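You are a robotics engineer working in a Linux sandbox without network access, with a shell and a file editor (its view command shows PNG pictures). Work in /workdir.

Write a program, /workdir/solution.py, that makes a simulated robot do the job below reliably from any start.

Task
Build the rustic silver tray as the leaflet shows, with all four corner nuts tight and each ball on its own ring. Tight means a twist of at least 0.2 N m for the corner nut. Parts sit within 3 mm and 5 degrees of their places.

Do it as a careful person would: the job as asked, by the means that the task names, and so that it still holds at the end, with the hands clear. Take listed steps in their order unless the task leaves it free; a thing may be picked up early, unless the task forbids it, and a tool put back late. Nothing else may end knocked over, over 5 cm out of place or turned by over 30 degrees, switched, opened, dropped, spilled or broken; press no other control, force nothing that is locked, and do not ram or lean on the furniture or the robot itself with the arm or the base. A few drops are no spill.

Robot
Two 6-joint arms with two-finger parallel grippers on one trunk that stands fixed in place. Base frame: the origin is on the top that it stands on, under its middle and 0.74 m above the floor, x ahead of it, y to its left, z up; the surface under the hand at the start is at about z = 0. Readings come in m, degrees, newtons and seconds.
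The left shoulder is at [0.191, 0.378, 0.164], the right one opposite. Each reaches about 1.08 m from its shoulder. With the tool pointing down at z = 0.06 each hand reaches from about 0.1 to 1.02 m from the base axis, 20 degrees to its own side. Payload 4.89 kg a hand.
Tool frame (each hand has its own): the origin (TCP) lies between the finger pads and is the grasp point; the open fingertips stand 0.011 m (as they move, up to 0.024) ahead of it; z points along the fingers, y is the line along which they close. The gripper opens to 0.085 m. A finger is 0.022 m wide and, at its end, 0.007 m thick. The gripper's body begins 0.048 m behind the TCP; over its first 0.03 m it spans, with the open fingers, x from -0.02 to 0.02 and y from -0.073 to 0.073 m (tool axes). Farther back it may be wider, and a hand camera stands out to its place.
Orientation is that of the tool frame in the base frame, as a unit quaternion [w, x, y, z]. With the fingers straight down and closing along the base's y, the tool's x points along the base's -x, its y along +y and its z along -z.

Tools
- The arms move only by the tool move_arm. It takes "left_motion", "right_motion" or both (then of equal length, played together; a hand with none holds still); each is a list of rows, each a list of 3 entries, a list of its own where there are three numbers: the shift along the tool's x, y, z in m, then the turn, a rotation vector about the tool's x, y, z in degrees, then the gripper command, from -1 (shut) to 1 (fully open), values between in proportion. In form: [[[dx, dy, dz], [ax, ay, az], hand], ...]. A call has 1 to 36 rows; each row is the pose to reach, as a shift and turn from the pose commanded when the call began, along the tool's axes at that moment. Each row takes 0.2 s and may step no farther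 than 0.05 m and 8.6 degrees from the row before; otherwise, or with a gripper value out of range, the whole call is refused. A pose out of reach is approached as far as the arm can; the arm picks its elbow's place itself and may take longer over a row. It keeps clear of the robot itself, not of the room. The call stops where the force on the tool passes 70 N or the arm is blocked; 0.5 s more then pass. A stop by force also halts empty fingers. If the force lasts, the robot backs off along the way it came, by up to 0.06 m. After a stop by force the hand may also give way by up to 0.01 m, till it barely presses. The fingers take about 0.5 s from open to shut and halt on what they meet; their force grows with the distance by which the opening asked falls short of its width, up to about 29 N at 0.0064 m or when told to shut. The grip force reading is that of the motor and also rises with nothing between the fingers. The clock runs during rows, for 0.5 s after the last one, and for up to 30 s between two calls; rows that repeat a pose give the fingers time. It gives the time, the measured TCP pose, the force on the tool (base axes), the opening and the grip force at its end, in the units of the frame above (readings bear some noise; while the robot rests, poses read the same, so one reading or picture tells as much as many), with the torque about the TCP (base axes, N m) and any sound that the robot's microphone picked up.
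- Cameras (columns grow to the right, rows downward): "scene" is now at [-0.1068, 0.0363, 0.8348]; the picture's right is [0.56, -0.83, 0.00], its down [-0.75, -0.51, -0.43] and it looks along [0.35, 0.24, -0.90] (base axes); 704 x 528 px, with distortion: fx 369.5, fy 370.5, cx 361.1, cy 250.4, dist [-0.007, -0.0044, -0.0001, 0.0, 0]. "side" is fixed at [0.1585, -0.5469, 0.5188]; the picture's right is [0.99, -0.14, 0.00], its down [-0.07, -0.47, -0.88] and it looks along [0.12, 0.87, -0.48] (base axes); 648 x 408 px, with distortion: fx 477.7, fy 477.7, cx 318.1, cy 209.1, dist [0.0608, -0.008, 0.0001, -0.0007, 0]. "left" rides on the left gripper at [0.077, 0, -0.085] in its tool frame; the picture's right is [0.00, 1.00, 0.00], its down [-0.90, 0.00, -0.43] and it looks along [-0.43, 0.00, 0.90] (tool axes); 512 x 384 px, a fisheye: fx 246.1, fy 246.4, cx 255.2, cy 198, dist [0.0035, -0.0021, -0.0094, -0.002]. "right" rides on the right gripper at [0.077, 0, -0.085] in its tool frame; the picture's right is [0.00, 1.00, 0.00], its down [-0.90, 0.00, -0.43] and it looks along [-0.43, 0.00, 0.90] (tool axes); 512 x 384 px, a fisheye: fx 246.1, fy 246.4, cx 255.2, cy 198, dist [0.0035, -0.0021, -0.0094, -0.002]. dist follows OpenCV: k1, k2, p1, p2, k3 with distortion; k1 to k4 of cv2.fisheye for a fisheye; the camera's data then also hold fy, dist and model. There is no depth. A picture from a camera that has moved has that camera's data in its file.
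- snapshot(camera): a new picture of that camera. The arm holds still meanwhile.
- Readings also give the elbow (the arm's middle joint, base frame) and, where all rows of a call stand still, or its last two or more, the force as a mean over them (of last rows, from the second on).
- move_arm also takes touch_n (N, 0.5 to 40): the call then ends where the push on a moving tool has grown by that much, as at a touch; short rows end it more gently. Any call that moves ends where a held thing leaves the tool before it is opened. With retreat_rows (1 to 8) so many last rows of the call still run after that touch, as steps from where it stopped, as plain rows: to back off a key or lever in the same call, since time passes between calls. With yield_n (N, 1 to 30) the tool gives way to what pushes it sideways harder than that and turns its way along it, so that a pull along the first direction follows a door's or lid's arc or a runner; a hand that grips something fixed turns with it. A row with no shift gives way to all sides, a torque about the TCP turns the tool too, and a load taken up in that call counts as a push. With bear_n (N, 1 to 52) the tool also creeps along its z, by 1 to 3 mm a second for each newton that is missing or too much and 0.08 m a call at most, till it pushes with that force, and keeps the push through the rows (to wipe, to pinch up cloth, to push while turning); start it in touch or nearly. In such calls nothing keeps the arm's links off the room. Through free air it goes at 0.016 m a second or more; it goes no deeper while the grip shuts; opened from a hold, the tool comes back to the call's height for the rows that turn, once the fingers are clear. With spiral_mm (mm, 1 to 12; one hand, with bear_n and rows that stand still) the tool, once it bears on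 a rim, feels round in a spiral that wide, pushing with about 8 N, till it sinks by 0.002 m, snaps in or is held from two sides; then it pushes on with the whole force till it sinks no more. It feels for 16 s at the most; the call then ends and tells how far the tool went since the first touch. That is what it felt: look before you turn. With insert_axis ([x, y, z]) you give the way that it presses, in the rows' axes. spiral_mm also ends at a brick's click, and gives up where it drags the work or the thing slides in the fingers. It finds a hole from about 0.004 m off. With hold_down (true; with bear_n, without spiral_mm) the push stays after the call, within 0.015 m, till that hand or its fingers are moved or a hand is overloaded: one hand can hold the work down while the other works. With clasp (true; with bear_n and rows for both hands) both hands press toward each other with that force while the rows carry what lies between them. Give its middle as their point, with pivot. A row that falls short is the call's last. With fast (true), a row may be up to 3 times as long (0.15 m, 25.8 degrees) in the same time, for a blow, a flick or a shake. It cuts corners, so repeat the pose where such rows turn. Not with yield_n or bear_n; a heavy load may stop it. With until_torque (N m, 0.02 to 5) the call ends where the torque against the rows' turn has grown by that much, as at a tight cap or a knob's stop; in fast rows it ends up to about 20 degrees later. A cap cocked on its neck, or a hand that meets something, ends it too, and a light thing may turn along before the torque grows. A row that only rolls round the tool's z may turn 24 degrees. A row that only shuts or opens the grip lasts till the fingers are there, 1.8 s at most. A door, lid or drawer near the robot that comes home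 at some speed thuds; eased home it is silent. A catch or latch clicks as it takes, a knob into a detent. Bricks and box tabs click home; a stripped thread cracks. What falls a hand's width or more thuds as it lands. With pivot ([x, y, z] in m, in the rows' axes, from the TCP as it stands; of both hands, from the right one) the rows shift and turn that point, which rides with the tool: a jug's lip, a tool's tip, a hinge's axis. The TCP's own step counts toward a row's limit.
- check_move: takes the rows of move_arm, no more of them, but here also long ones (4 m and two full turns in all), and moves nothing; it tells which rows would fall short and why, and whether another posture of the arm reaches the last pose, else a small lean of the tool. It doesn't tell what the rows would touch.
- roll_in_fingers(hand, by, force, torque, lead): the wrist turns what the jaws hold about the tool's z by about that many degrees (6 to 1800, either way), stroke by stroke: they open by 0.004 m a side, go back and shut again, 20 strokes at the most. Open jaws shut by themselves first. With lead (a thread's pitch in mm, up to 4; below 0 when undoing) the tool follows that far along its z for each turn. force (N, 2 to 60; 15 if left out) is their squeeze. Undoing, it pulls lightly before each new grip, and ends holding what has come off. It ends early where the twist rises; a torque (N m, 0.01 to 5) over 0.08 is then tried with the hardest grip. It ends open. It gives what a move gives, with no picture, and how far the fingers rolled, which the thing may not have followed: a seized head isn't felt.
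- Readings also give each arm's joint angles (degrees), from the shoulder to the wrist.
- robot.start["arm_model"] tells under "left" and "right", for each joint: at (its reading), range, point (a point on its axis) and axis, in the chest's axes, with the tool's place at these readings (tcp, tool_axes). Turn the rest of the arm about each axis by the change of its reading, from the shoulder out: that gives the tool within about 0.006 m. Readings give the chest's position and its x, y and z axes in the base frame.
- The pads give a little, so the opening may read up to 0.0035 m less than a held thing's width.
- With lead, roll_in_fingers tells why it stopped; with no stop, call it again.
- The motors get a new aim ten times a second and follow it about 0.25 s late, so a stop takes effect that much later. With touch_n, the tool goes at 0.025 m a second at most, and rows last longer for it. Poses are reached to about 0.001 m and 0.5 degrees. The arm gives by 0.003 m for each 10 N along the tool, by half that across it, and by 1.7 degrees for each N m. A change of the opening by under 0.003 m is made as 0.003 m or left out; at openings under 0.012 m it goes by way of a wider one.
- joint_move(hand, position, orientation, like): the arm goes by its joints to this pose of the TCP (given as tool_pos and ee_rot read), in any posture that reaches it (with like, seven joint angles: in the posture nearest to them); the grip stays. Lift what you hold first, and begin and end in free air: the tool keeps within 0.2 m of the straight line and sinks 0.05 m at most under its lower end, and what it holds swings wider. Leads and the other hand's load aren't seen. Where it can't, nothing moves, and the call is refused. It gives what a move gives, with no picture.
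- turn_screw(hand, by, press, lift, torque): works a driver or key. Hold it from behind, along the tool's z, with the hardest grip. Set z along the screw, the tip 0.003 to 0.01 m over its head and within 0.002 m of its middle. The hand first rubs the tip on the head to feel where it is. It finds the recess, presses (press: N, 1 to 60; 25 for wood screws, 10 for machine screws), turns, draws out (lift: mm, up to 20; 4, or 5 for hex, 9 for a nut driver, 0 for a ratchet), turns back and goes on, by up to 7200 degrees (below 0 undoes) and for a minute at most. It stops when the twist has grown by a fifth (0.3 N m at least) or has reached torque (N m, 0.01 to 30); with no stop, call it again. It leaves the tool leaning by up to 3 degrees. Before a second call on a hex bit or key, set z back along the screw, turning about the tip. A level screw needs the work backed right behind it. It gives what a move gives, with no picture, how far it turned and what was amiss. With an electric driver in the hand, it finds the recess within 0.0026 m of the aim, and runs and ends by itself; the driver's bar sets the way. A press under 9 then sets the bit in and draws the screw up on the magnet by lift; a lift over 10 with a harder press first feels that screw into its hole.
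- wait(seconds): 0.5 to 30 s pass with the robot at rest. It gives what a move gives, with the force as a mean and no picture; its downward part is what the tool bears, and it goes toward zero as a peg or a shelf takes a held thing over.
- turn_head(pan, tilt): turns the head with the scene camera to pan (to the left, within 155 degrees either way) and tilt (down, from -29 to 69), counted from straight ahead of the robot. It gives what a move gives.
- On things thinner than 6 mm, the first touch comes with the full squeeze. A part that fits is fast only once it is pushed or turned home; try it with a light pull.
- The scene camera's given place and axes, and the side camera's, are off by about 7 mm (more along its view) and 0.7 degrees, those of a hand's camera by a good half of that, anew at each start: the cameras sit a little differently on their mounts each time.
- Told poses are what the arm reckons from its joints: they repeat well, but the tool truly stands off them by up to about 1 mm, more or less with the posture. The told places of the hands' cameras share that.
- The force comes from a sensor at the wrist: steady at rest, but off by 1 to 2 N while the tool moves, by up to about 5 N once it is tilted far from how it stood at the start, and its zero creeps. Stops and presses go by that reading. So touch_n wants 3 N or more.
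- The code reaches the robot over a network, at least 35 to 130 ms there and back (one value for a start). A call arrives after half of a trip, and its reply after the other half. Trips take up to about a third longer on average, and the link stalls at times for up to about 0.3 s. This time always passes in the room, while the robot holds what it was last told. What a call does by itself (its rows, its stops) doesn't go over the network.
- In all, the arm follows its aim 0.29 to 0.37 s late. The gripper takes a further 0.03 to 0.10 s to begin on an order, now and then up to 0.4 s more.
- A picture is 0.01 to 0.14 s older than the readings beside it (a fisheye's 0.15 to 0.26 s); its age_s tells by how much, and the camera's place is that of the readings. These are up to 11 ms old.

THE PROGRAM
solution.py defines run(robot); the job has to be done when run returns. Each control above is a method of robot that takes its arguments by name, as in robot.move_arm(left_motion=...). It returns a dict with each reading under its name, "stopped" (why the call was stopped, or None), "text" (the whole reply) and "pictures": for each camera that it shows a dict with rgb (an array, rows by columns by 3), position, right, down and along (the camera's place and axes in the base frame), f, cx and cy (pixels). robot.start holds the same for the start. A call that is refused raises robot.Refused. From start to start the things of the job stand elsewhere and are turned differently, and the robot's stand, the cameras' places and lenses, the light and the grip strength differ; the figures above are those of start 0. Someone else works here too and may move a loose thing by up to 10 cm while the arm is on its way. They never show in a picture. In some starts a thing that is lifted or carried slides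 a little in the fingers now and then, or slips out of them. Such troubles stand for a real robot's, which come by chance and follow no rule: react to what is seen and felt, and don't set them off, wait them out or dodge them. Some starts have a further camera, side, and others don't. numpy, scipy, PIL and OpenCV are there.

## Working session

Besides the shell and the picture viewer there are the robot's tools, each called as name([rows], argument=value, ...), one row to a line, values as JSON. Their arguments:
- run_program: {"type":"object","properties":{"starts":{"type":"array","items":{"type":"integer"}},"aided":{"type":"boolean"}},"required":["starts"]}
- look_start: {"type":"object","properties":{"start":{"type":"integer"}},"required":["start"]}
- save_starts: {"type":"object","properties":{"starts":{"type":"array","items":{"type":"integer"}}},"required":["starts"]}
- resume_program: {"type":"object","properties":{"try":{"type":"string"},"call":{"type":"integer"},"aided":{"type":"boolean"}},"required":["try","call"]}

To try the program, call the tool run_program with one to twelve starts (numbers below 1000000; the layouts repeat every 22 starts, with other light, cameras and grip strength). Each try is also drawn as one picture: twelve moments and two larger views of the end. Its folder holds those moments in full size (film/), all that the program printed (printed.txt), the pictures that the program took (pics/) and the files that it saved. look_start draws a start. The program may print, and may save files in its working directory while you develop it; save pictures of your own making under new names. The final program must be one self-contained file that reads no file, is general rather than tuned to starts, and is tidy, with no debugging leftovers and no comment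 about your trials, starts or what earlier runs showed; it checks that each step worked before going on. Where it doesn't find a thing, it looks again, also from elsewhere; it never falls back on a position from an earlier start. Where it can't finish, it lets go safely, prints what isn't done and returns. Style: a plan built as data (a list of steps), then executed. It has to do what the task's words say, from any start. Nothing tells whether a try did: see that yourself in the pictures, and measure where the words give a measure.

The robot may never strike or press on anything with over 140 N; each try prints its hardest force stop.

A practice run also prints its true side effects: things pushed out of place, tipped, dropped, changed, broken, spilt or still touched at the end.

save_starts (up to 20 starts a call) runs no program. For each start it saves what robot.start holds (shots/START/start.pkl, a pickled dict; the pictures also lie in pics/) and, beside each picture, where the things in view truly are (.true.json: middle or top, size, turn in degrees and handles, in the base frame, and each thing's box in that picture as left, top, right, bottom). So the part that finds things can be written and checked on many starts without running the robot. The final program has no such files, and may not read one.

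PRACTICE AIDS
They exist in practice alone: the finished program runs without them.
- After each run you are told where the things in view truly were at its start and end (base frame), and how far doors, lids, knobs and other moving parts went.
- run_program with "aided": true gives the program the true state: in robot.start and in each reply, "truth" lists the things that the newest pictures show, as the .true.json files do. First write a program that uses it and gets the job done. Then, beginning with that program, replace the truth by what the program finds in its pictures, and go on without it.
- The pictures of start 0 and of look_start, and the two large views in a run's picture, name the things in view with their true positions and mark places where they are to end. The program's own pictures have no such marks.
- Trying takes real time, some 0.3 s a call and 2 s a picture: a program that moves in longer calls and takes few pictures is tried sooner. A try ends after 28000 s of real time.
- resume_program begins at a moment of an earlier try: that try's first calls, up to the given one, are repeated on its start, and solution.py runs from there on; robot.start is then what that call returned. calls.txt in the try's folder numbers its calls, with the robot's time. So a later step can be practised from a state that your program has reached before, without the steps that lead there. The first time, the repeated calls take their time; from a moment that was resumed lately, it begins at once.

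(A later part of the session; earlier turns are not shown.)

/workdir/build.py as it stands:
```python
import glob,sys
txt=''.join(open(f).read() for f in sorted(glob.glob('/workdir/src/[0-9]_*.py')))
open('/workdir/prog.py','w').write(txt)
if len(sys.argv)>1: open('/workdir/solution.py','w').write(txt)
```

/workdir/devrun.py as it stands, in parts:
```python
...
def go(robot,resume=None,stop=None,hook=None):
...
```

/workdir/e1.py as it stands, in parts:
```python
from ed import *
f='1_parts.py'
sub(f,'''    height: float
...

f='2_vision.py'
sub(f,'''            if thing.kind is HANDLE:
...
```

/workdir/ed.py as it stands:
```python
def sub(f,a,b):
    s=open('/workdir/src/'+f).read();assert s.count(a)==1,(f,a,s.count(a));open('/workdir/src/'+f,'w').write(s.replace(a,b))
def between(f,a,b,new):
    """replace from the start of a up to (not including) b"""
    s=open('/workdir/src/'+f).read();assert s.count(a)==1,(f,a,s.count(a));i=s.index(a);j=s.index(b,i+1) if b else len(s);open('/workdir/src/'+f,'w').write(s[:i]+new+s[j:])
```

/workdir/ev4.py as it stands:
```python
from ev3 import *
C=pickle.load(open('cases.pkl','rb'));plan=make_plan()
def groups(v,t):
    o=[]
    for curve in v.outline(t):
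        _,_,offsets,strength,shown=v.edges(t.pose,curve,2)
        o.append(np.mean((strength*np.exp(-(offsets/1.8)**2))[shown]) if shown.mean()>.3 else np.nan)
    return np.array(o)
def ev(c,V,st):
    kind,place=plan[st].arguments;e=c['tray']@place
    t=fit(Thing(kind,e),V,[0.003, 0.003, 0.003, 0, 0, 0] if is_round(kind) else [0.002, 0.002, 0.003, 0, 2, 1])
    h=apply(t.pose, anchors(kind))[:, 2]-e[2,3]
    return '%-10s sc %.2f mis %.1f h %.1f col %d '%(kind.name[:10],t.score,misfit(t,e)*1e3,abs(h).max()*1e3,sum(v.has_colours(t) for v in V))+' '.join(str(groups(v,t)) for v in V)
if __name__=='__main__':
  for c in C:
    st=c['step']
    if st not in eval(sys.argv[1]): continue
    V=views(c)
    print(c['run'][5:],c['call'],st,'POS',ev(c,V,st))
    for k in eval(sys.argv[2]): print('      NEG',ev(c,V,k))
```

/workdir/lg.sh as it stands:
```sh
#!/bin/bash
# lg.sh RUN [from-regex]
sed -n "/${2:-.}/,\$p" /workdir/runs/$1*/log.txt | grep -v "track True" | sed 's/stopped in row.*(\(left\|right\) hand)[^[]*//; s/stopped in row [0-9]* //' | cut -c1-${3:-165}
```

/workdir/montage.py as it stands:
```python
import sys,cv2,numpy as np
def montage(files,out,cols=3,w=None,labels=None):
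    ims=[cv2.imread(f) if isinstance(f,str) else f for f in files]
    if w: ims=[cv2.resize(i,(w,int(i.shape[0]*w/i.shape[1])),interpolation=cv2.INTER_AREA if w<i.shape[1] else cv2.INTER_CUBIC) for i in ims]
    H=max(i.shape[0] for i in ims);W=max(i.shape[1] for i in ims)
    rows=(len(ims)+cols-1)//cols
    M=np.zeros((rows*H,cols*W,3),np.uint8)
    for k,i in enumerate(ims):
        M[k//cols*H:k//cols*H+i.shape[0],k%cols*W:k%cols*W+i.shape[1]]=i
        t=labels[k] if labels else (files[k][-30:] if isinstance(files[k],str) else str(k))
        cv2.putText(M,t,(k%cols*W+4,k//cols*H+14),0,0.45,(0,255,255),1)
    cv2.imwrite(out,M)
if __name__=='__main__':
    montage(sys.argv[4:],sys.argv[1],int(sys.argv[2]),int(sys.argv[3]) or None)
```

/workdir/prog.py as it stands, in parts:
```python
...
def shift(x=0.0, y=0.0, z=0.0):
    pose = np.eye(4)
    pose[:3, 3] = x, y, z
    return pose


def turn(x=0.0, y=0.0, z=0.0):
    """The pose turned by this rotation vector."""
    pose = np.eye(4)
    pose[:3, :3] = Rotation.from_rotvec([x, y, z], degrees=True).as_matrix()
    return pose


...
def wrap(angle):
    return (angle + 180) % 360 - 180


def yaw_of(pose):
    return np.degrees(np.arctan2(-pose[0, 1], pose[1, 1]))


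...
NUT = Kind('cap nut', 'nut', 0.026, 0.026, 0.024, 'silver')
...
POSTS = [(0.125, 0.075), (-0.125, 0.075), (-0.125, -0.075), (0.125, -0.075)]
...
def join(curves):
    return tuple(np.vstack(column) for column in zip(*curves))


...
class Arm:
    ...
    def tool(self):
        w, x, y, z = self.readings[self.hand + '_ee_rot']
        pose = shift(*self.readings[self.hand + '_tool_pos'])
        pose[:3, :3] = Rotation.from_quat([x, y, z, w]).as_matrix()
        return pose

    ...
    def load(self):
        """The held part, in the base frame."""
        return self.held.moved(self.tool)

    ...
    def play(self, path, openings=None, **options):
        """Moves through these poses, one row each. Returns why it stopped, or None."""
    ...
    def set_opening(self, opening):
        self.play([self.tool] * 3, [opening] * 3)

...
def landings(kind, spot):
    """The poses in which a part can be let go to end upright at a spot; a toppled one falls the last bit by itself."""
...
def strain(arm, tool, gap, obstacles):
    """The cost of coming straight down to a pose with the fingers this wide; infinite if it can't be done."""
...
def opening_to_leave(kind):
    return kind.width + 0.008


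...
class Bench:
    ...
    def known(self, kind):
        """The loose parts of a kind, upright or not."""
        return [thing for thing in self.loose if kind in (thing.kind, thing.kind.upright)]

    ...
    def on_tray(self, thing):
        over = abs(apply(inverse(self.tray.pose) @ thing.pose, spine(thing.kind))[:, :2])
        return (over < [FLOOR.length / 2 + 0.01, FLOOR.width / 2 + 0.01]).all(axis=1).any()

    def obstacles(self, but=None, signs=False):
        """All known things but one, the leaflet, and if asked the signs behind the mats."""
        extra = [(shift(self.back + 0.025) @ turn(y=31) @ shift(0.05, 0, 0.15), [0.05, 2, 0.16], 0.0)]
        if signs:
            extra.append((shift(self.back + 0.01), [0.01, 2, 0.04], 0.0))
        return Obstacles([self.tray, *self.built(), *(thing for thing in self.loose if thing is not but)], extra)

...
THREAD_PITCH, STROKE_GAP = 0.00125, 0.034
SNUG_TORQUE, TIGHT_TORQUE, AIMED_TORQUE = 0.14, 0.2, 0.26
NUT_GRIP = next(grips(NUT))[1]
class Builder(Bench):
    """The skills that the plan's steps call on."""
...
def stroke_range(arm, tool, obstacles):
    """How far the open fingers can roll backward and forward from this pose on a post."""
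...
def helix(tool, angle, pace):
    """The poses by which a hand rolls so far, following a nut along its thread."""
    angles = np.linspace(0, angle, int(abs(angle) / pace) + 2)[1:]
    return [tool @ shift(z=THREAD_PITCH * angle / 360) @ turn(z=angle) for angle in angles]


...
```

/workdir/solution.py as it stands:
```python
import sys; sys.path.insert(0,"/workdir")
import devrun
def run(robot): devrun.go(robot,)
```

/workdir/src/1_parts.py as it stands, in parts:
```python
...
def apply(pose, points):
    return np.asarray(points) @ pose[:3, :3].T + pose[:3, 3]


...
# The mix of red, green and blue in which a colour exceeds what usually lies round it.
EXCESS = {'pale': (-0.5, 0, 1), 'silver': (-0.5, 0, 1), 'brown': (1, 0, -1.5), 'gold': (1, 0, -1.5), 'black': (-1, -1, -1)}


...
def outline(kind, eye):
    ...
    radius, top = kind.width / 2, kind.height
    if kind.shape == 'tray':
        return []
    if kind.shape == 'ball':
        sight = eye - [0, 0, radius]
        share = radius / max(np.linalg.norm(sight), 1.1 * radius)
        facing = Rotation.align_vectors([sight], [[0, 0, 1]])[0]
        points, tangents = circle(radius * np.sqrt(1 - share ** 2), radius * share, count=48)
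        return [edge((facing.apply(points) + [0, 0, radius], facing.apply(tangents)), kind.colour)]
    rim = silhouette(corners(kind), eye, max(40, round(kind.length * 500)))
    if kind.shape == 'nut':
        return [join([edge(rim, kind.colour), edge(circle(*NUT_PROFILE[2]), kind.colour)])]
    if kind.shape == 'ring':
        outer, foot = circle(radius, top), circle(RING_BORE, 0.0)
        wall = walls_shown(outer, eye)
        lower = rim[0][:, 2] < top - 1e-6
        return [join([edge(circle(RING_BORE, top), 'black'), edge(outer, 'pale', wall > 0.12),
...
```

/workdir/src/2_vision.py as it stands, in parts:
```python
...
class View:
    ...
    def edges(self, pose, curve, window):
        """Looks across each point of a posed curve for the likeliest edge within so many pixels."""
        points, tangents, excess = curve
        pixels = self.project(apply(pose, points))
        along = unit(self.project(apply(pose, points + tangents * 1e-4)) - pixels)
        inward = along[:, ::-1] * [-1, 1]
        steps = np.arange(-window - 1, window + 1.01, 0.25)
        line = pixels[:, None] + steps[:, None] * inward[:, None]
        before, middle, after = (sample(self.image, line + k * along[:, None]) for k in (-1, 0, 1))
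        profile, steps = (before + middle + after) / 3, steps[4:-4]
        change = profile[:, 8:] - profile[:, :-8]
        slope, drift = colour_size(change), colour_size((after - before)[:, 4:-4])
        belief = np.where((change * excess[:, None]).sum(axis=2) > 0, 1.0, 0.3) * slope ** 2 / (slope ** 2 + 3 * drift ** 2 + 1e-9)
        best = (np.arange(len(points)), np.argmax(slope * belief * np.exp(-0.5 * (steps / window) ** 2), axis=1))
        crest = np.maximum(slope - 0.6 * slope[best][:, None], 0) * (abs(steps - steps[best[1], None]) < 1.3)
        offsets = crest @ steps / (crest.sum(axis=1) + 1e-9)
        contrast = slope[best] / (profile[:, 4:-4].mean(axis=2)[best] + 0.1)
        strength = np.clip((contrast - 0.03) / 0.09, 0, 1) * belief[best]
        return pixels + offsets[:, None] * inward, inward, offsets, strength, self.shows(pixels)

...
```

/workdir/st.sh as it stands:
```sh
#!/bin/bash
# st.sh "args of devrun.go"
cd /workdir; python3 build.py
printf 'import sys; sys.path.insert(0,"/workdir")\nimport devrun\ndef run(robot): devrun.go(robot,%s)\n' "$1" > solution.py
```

```bash
cd /workdir && cat > e3.py <<'EOF'
from ed import *
sub('1_parts.py',"""EXCESS = {'pale': (-0.5, 0, 1), 'silver': (-0.5, 0, 1), 'brown': (1, 0, -1.5), 'gold': (1, 0, -1.5), 'black': (-1, -1, -1)}""",
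"""EXCESS = {'pale': (-0.5, 0, 1), 'silver': (-0.5, 0, 1), 'brown': (1, 0, -1.5), 'gold': (1, 0, -1.5),
          'black': (-1, -1, -1), 'any': (0, 0, 0)}""")
sub('1_parts.py',"facing.apply(tangents)), kind.colour)]","facing.apply(tangents)), 'any')]")
sub('2_vision.py',".sum(axis=2) > 0, 1.0, 0.3)",".sum(axis=2) < 0, 0.3, 1.0)")
EOF
python3 ev4.py "[19]" "[18,20,21]" | cut -c1-110 > /tmp/a.txt; python3 e3.py; python3 build.py; python3 ev4.py "[19]" "[18,20,21]" | cut -c1-110 > /tmp/b.txt; paste <(cut -c1-62 /tmp/a.txt) <(sed 's/.*sc /sc /' /tmp/b.txt)
```

```text
028_start0 653 19 POS large silv sc 0.38 mis 0.5 h 0.9 col 2 [	sc 0.87 mis 0.4 h 0.8 col 2 [0.89] [0.85]
      NEG white ball sc 0.80 mis 1.7 h 0.0 col 2 [0.7] [0.9]	sc 0.80 mis 1.6 h 0.0 col 2 [0.73] [0.88]
      NEG small silv sc 0.24 mis 3.4 h 0.1 col 0 [0.18] [0.29]	sc 0.73 mis 2.7 h 14.1 col 0 [0.71] [0.75]
      NEG gold ball  sc 0.37 mis 1.0 h 2.1 col 0 [0.4] [0.34]	sc 0.49 mis 1.6 h 0.3 col 0 [0.58] [0.4]
028_start0 659 19 POS large silv sc 0.37 mis 0.3 h 0.9 col 2 [	sc 0.85 mis 0.2 h 0.9 col 2 [0.87] [0.83]
      NEG white ball sc 0.77 mis 1.4 h 0.2 col 2 [0.67] [0.87]	sc 0.79 mis 1.3 h 0.2 col 2 [0.7] [0.88]
      NEG small silv sc 0.23 mis 3.2 h 0.5 col 0 [0.18] [0.28]	sc 0.38 mis 4.2 h 3.3 col 0 [0.33] [0.42]
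      NEG gold ball  sc 0.36 mis 1.1 h 2.0 col 0 [0.39] [0.34]	sc 0.46 mis 1.0 h 0.7 col 0 [0.54] [0.38]
028_start23 675 19 POS large silv sc 0.37 mis 1.4 h 1.1 col 2 	sc 0.78 mis 1.4 h 1.0 col 2 [0.86] [0.7]
      NEG white ball sc 0.63 mis 0.7 h 2.1 col 2 [0.75] [0.51]	sc 0.72 mis 0.6 h 1.4 col 2 [0.86] [0.57]
      NEG small silv sc 0.21 mis 2.1 h 1.5 col 0 [0.14] [0.28]	sc 0.43 mis 2.1 h 2.1 col 0 [0.5] [0.37]
      NEG gold ball  sc 0.35 mis 0.9 h 0.4 col 0 [0.34] [0.37]	sc 0.48 mis 1.9 h 3.6 col 0 [0.48] [0.47]
028_start23 681 19 POS large silv sc 0.38 mis 1.5 h 1.0 col 2 	sc 0.79 mis 1.5 h 1.0 col 2 [0.84] [0.75]
      NEG white ball sc 0.65 mis 0.5 h 1.9 col 2 [0.75] [0.54]	sc 0.75 mis 0.5 h 0.5 col 2 [0.88] [0.61]
      NEG small silv sc 0.21 mis 2.0 h 1.4 col 0 [0.14] [0.27]	sc 0.42 mis 2.1 h 3.6 col 0 [0.52] [0.33]
      NEG gold ball  sc 0.35 mis 1.2 h 0.8 col 0 [0.35] [0.36]	sc 0.45 mis 2.2 h 3.0 col 0 [0.44] [0.46]
028_start3 669 19 POS large silv sc 0.34 mis 0.4 h 0.5 col 2 [	sc 0.75 mis 0.4 h 0.4 col 2 [0.77] [0.73]
      NEG white ball sc 0.63 mis 1.2 h 0.9 col 2 [0.46] [0.8]	sc 0.76 mis 1.0 h 0.6 col 2 [0.62] [0.9]
      NEG small silv sc 0.29 mis 1.9 h 2.0 col 0 [0.29] [0.28]	sc 0.74 mis 2.2 h 15.0 col 0 [0.76] [0.73]
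      NEG gold ball  sc 0.33 mis 2.4 h 1.1 col 0 [0.32] [0.35]	sc 0.49 mis 2.7 h 0.9 col 0 [0.5] [0.48]
028_start3 675 19 POS large silv sc 0.34 mis 0.4 h 0.9 col 2 [	sc 0.75 mis 0.4 h 0.8 col 2 [0.78] [0.71]
      NEG white ball sc 0.61 mis 1.1 h 0.5 col 2 [0.44] [0.77]	sc 0.75 mis 0.7 h 0.1 col 2 [0.63] [0.88]
      NEG small silv sc 0.28 mis 1.3 h 1.9 col 0 [0.29] [0.27]	sc 0.78 mis 2.1 h 15.3 col 0 [0.79] [0.77]
      NEG gold ball  sc 0.36 mis 2.6 h 0.6 col 0 [0.35] [0.36]	sc 0.42 mis 3.3 h 1.9 col 0 [0.46] [0.38]
028_start8 659 19 POS large silv sc 0.19 mis 3.0 h 1.6 col 2 [	sc 0.26 mis 2.4 h 1.1 col 2 [0.26] [0.26]
      NEG white ball sc 0.31 mis 5.1 h 1.0 col 2 [0.17] [0.44]	sc 0.25 mis 4.5 h 0.3 col 2 [0.19] [0.32]
      NEG small silv sc 0.27 mis 6.1 h 0.4 col 0 [0.27] [0.26]	sc 0.36 mis 4.0 h 1.2 col 0 [0.36] [0.36]
      NEG gold ball  sc 0.32 mis 1.2 h 0.2 col 0 [0.32] [0.33]	sc 0.45 mis 2.7 h 3.6 col 0 [0.46] [0.44]
028_start8 665 19 POS large silv sc 0.39 mis 1.3 h 1.2 col 2 [	sc 0.77 mis 1.4 h 1.1 col 2 [0.83] [0.71]
      NEG white ball sc 0.59 mis 0.6 h 0.8 col 2 [0.42] [0.76]	sc 0.79 mis 0.4 h 0.4 col 2 [0.73] [0.85]
      NEG small silv sc 0.23 mis 2.3 h 0.4 col 0 [0.24] [0.21]	sc 0.40 mis 6.2 h 0.7 col 0 [0.49] [0.31]
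      NEG gold ball  sc 0.30 mis 1.1 h 0.2 col 0 [0.3] [0.31]	sc 0.43 mis 3.2 h 3.6 col 0 [0.4] [0.47]
```

```bash
cd /workdir && for s in 17 61 0 3 8 10 23; do echo == $s; sed -n "/step 10/,/step 14/p" runs/028_start$s/log.txt | grep -E "twist|screwed|torque stop" | awk '/twist/{gsub(/\]/,"",$NF); printf "%s ", $NF; next} /torque stop/{printf "TS ";next} {print $6,$7}' | cut -c1-200; done; ./lg.sh 028_start61 "step 11" 170 | head -30
```

```text
== 17
TS 0.19 0.14 0.1 0.09 0.16 0.17 0.14 0.11 0.04 0.14 0.23 grip 20.0
TS 0.12 0.2 0.17 0.12 0.07 0.06 0.16 0.15 0.13 0.08 0.11 grip 19.4
TS 0.13 0.09 0.06 0.16 0.16 0.09 0.04 0.08 0.21 0.16 0.12 grip 19.7
TS 0.16 0.12 0.08 0.07 0.14 0.16 0.12 0.05 0.05 0.1 0.18 grip 19.8
== 61
TS 0.19 0.13 0.06 0.13 0.19 0.19 0.13 0.08 0.15 0.29 0.14 grip 21.6
== 0
TS 0.27 grip 29.5
TS 0.12 0.11 0.23 0.25 0.26 0.19 0.19 0.1 0.22 0.33 grip 28.9
TS 0.13 0.19 0.2 0.28 grip 28.8
TS 0.15 0.24 0.2 0.26 0.18 0.18 0.08 0.17 0.33 grip 28.8
== 3
TS 0.16 0.1 0.16 0.19 0.23 0.31 grip 31.0
TS 0.17 0.25 0.29 0.32 grip 30.9
TS 0.09 0.15 0.14 0.22 0.29 grip 30.4
TS 0.12 0.16 0.22 0.25 0.3 grip 30.5
== 8
TS 0.22 0.3 0.41 grip 39.3
TS 0.31 grip 39.7
TS 0.21 0.18 0.24 0.34 grip 39.6
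TS 0.33 grip 39.8
== 10
TS 0.15 0.17 0.17 0.24 0.21 0.14 0.1 0.02 0.17 0.18 0.11 grip 26.0
TS 0.13 0.03 0.11 0.21 0.17 0.14 0.09 0.11 0.22 0.21 0.16 grip 25.3
TS 0.08 0.18 0.25 0.16 0.13 0.1 0.14 0.23 0.18 0.13 0.08 grip 25.8
TS 0.09 0.12 0.14 0.17 0.21 0.26 grip 26.0
== 23
TS 0.16 0.24 0.27 0.29 grip 35.8
TS 0.23 0.17 0.22 0.2 0.07 0.17 0.33 grip 36.0
TS 0.14 0.16 0.23 0.25 0.33 grip 36.0
TS 0.15 0.2 0.25 0.29 grip 35.6
[412] == step 11 cap nut 2 clock 967.6 real 824
[412] ## cap nut 2: no arm can bring the cap nut to its place
[418]   note 
[422]   note cap nut on its side(331.7,239.9,-1.7 y-104.04 t0.0)0.38 cap nut on its side(353.4,242.2,34.1 y-97.48 t0.0)0.38
[424]   note large silver ball(282.3,-94.4,7.7 y-0.00 t0.0)0.94 small silver ball(204.9,-97.0,8.3 y-0.00 t0.0)0.77 small silver ball(354.7,-94.1,7.4 y-0.00 t0.0)0.75 cap 
[424] ## cap nut 2: no arm can bring the cap nut to its place
[430]   note 
[434]   note cap nut on its side(332.6,240.3,-0.6 y-102.22 t0.0)0.40 cap nut on its side(384.3,237.3,-0.8 y-156.79 t0.0)0.37 cap nut on its side(363.6,242.5,54.2 y-98.66 
[434] ## cap nut 2: no arm can bring the cap nut to its place
[440]   note 
[444]   note cap nut on its side(332.1,240.3,-0.0 y-103.93 t0.0)0.40 cap nut on its side(384.3,237.4,0.1 y-155.15 t0.0)0.38 cap nut on its side(353.6,242.4,36.4 y-102.88 
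[444] ## cap nut 2: no arm can bring the cap nut to its place
[450]   note cap nut on its side(332.6,241.6,6.8 y-7.58 t0.0)0.37
[454]   note cap nut on its side(342.1,251.6,75.8 y-96.23 t0.0)0.37 cap nut on its side(384.5,237.5,0.1 y-155.14 t0.0)0.36
[454] ## cap nut 2: no arm can bring the cap nut to its place
[460]   note 
[464]   note cap nut on its side(332.3,240.1,-0.7 y-103.09 t0.0)0.40 cap nut on its side(384.1,237.3,-0.9 y-157.26 t0.0)0.37
[466]   note large silver ball(282.2,-94.3,7.5 y-0.00 t0.0)0.93 small silver ball(356.0,-95.3,6.5 y-0.00 t0.0)0.82 small silver ball(205.1,-97.1,8.2 y-0.00 t0.0)0.77 cap 
[466] ## cap nut 2: no arm can bring the cap nut to its place
[472]   note cap nut on its side(307.3,242.9,18.5 y84.61 t0.0)0.49
[476]   note cap nut on its side(332.5,240.3,0.1 y-102.35 t0.0)0.39 cap nut on its side(342.3,251.8,76.6 y-98.01 t0.0)0.36
[476] ## cap nut 2: no arm can bring the cap nut to its place
[482]   note 
[486]   note cap nut on its side(332.8,239.8,-1.8 y-93.35 t0.0)0.43 cap nut on its side(353.9,242.3,35.3 y-98.31 t0.0)0.37
[488]   note large silver ball(282.2,-94.6,7.4 y-0.00 t0.0)0.94 small silver ball(356.0,-95.1,6.6 y-0.00 t0.0)0.81 small silver ball(204.8,-97.6,8.0 y-0.00 t0.0)0.75 cap 
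[488] ## cap nut 2: no arm can bring the cap nut to its place
```

```bash
cd /workdir && grep "== step 10" runs/028_start17/log.txt runs/028_start61/log.txt && cat > exp1.py <<'EOF'
import devrun
from devrun import *
def sweep(arm,angle,pace,zero,label):
    out=[];y0=yaw_of(arm.tool)
    for pose in helix(arm.tool,angle,pace):
        arm.play([pose]);out.append('%.0f:%.0f'%(wrap(y0-yaw_of(arm.tool)),1000*(arm.torque-zero)))
    print(label,' '.join(out))
def screw(self,arm,place):
    seated = self.tray.pose @ place @ NUT_GRIP
    first, last = stroke_range(arm, seated, self.obstacles())
    seated[:2, 3] = arm.load().pose[:2, 3]
    start = seated @ turn(z=first)
    arm.go(shift(z=arm.tool[2, 3] - start[2, 3]) @ start)
    def regrip(off=0):
        s=start@turn(z=off)
        back = helix(arm.tool, wrap(yaw_of(arm.tool) - yaw_of(s) + 90) - 90, 23)
        arm.play([arm.tool, *back, s, s, s], [STROKE_GAP] * (len(back) + 3) + [0.0])
    def snug():
        while not arm.play(helix(arm.tool, last - first, 23), until_torque=SNUG_TORQUE): regrip()
    def undo(label):
        arm.set_opening(STROKE_GAP);zero=arm.torque;regrip(60);sweep(arm,-30,2,zero,label);regrip()
    print(first,last)
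    snug()
    pickle.dump(self,open('state99.pkl','wb'));print('state99 call',RB[0].n)
    undo('snug only')
    snug();arm.set_opening(STROKE_GAP);zero=arm.torque;regrip();sweep(arm,70,3,zero,'slow fwd');undo('slow')
    for n in (1,4):
        snug()
        for k in range(n): regrip();arm.play(helix(arm.tool,last-first,23))
        undo('quick x%d'%n)
    snug()
    for k in range(2): regrip();arm.play(helix(arm.tool,last-first,25),fast=True)
    undo('fast')
    snug();regrip(30)
    r=arm.robot.roll_in_fingers(hand=arm.hand,by=180,force=60,torque=.3,lead=1.25);arm.readings.update(r);print(r['text'][:600]);arm.opening=arm.gap
    undo('roll')
Builder.screw=screw
EOF
./st.sh 'resume=("028_start17",10),stop=11'; sed -i 's/^import devrun$/import devrun,exp1/' solution.py; cat solution.py
```

```text
runs/028_start17/log.txt:[420] == step 10 cap nut 1 clock 992.6 real 827
runs/028_start61/log.txt:[336] == step 10 cap nut 1 clock 814.1 real 687
import sys; sys.path.insert(0,"/workdir")
import devrun,exp1
def run(robot): devrun.go(robot,resume=("028_start17",10),stop=11)
```

resume_program(try="028_start17", call=420)

```text
start 17: the program ran to its end; ended at 1364 s after 223 calls; force stops 0; side effects: none; picture: runs/029_start17/film.png
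truly, at the start (base frame, m): plank floor middle [0.312, 0.328, 0.035], turned -92.0 degrees; long slat middle [0.318, 0.53, 0.014], turned 0.0 degrees; long slat middle [0.318, 0.576, 0.014], turned 0.0 degrees; long slat middle [0.318, 0.622, 0.014], turned 0.0 degrees; long slat middle [0.318, 0.668, 0.014], turned 0.0 degrees; short slat middle [0.303, 0.714, 0.014], turned 0.0 degrees; short slat middle [0.356, 0.801, 0.012], turned 150.0 degrees; tray handle middle [0.303, 0.132, 0.03], turned 0.0 degrees; tray handle middle [0.303, 0.082, 0.03], turned 0.0 degrees; ball ring middle [0.226, -0.029, 0.016], turned -90.0 degrees; white plastered ball middle [0.208, -0.093, 0.033], turned -90.0 degrees; ball ring middle [0.299, -0.029, 0.016], turned -90.0 degrees; large silver ball middle [0.281, -0.093, 0.039], turned -90.0 degrees; ball ring middle [0.372, -0.029, 0.016], turned -90.0 degrees; small silver ball middle [0.354, -0.093, 0.029], turned -90.0 degrees; ball ring middle [0.434, -0.006, 0.016], turned 165.0 degrees
truly, at the end (base frame, m): plank floor middle [0.379, 0.348, 0.035], turned -92.0 degrees; long slat middle [0.455, 0.346, 0.042], turned 88.0 degrees; long slat middle [0.454, 0.346, 0.018], turned 89.0 degrees; long slat middle [0.305, 0.35, 0.018], turned 88.0 degrees; long slat middle [0.305, 0.35, 0.042], turned -91.0 degrees; short slat middle [0.376, 0.223, 0.03], turned -2.0 degrees; short slat middle [0.383, 0.473, 0.03], turned 178.0 degrees; tray handle middle [0.376, 0.223, 0.07], turned 179.0 degrees; tray handle middle [0.383, 0.473, 0.07], turned -1.0 degrees; ball ring middle [0.226, -0.029, 0.016], turned -90.0 degrees; white plastered ball middle [0.208, -0.093, 0.033], turned -90.0 degrees; ball ring middle [0.299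, -0.029, 0.016], turned -90.0 degrees; large silver ball middle [0.281, -0.093, 0.039], turned -90.0 degrees; ball ring middle [0.372, -0.029, 0.016], turned -90.0 degrees; small silver ball middle [0.354, -0.093, 0.029], turned -90.0 degrees; ball ring middle [0.434, -0.006, 0.016], turned 165.0 degrees
-50 50
state99 call 480
snug only -2:-50 -4:-60 -6:-50 -8:-50 -9:-50 -11:-30 -13:-30 -15:-40 -17:-10 -19:-10 -20:-30 -23:-30 -25:-30 -26:20 -28:0 -30:-20
slow fwd 3:130 6:170 9:230 12:240 15:140 17:120 20:140 24:20 26:50 29:100 32:160 35:190 38:110 41:130 44:110 47:70 50:40 52:130 55:190 59:180 61:120 64:170 67:30 70:110
slow -2:-60 -4:-100 -5:-130 -7:-180 -9:-230 -11:-240 -13:-170 -15:-170 -17:-130 -19:-160 -21:-120 -23:-110 -24:-120 -26:20 -28:-100 -30:-100
quick x1 -2:-110 -3:-150 -6:-170 -7:-180 -9:-170 -11:-190 -13:-190 -15:-160 -17:-140 -19:-140 -20:-110 -23:-90 -24:-140 -26:-100 -28:-180 -30:-200
quick x4 -1:-190 -4:-230 -6:-190 -8:-120 -10:-70 -11:-130 -13:-110 -15:-120 -17:-70 -18:-60 -21:-120 -22:-140 -24:-160 -26:-60 -28:-220 -30:-130
fast -2:-210 -4:-270 -6:-210 -7:-200 -10:-190 -11:-180 -13:-110 -15:-110 -17:-40 -19:-70 -21:-120 -22:-140 -24:-160 -26:-210 -28:-160 -30:-120
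clock: 1337.4
left_tool_pos: [0.3047, 0.4733, 0.0878]
left_ee_rot: [-0.001, -0.183, 0.983, 0.002]
left_wrist_force: [0.0, -0.3, 0.2]
left_mean force: [-0.06, -0.03, 0.27]
left_moment: [0.01, -0.02, -0.03]
left_finger_gap: 0.0413
left_gripper_force: 0.1
left_joint angles: [-44.3, -32.7, 0.0, 152.0, 119.4, 90.3, -23.3]
left_elbow: [-0.0999, 0.254, 0.5221]
right_tool_pos: [-0.3541, -0.6639, 0.3009]
right_ee_rot: [0.001, 0.992, 0.123, 0.0]
right_wrist_force: [-0.5, -0.8, -0.6]
right_mean force: [-0.59, -0.67, -0.69]
right_moment: [0.11, -0.1, -0.02]
right_finger_gap: 0.085
right_gripper_force: 0.0
roll -2:-170 -3:-190 -6:-200 -7:-160 -9:-160 -11:-150 -13:-60 -15:-130 -17:-110 -19:-40 -21:-20 -22:-110 -24:-180 -26:-200 -28:-230 -30:-160
real 307
```

```bash
cd /workdir
cat > t12.py <<'EOF'
import pickle,devrun
from off import *
b=pickle.load(open('runs/028_start61/state11.pkl','rb'))
print(devrun.ps(b.tray.pose),b.back,[(t.kind.name,devrun.ps(t.pose)) for t in b.known(NUT)])
ob=b.obstacles()
for post in POSTS:
    place=shift(*post,.06);print('post',(b.tray.pose@place)[:2,3])
    for arm in b.arms:
        o=[]
        for g in landings(NUT,b.tray.pose@place)[::2]:
            tool=g@NUT_GRIP
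            o.append('%d:%.1f%s'%(yaw_of(tool),strain(arm,tool,opening_to_leave(NUT),ob),stroke_range(arm,tool,ob)))
        print('  ',arm.hand,' '.join(o).replace(' -','-').replace('inf[0, 0]','x'))
EOF
python3 t12.py; grep -n "path\|survey" runs/028_start61/log.txt | cut -c1-200
```

```text
(387.1,342.6,0.7 y88.43 t0.0) 0.4708241983145448 [('cap nut', '(456.7,52.2,7.7 y-0.00 t0.0)'), ('cap nut', '(281.4,27.2,7.5 y-0.00 t0.0)'), ('cap nut', '(184.4,34.9,7.3 y-0.00 t0.0)')]
post [0.32 0.47]
   left -91:2.9[0, 0]-61:2.5[0, 0]-31:1.6[-80, 20]-1:1.1[-50, 50] 28:1.6[-20, 80] 58:2.5[0, 0] 88:2.9[0, 0] 118:2.5[0, 0] 148:1.6[-60, 20] 178:1.1[-30, 50]-151:2.3[0, 80]-121:2.9[0, 0]
   right -91:x-61:x-31:x-1:x 28:x 58:x 88:x 118:x 148:x 178:x-151:x-121:x
post [0.31 0.22]
   left -91:x-61:x-31:x-1:1.9[0, 0] 28:2.9[0, 0] 58:3.1[0, 0] 88:x 118:x 148:x 178:2.8[0, 0]-151:2.9[0, 0]-121:3.1[0, 0]
   right -91:x-61:x-31:x-1:1.9[0, 0] 28:2.9[0, 0] 58:3.1[0, 0] 88:x 118:x 148:x 178:1.9[0, 0]-151:2.9[0, 0]-121:x
post [0.46 0.22]
   left -91:3.8[0, 0]-61:3.6[0, 0]-31:2.3[0, 0]-1:1.2[-10, 10] 28:x 58:x 88:3.8[0, 0] 118:3.6[0, 0] 148:2.3[0, 0] 178:x-151:x-121:x
   right -91:3.8[0, 0]-61:3.6[0, 0]-31:2.3[0, 0]-1:1.2[-10, 10] 28:x 58:x 88:3.8[0, 0] 118:3.6[0, 0] 148:2.3[0, 0] 178:1.2[-10, 10]-151:x-121:x
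post [0.47 0.47]
   left -91:2.9[0, 0]-61:2.5[0, 0]-31:1.6[-80, 20]-1:0.2[-50, 50] 28:1.6[-20, 80] 58:2.5[0, 0] 88:2.9[0, 0] 118:2.5[0, 0] 148:1.6[-40, 20] 178:0.2[-10, 50]-151:x-121:2.5[0, 0]
   right -91:x-61:x-31:x-1:x 28:x 58:x 88:x 118:x 148:x 178:x-151:x-121:x
4:[38] survey back 0.471 [-0.51  0.95] (312.9,327.3,0.0 y88.12 t0.0) 
16:[38] path 8 (312.9,327.3,0.0 y88.12 t0.0) (382.9,347.3,0.0 y88.12 t0.0) strain 110.11 -> 0.71
20:[48] path 1 (381.7,346.0,0.0 y88.38 t0.0) (381.7,346.0,0.0 y88.38 t0.0) strain 0.77 -> 0.77
```

```bash
cd /workdir && cat > t12.py <<'EOF'
import pickle,devrun
from off import *
b=pickle.load(open('runs/028_start61/state11.pkl','rb'))
print([(t.kind.name,devrun.ps(t.pose),round(t.score,2)) for t in b.loose if b.on_tray(t)])
EOF
python3 t12.py; ./lg.sh 028_start61 "step 9" 150 | grep -v "note $" | sed -n '1,/step 10/p' | tail -12
```

```text
[('short slat on its side', '(384.7,225.9,53.9 y-2.22 t6.5)', np.float64(0.59))]
[247]   bear held z 48.6 grip 21.8 F[-0.8  1.6  4.2] M[-0.09 -0.08 -0.01] gap 0.022
[248]   touch (382.9,218.6,74.1 y-1.72 t0.2) dz 3.6
[248]   slip_on True held z 48.6 grip 21.9 F[-0.9  1.   0.7] M[-0.15 -0.22  0.  ] gap 0.022
[255]   sighted False z 48.9 t0.1 0.39
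[255] ## layer 4: handle 2: the handle does not sit at its place
[261]   sighted False z 48.8 t0.1 0.38
[265]   note short slat on its side(384.7,225.9,53.9 y-2.22 t6.5)0.59
[328] ## layer 4: handle 2: no loose handle is in sight
[336]   misfit 0.61 sighted 0.40 [ 0.58  0.   -0.16 -0.   -0.03 -0.15]
[336]   sighted True z 48.6 t0.0 0.40
[336] ## done: layer 4: handle 2
[336] == step 10 cap nut 1 clock 814.1 real 687
```

```bash
cd /workdir && python3 vv.py 2 760 28.10:1145 28.10:1147r 28.10:1178 28.17:839
```

```text
(no output)
```

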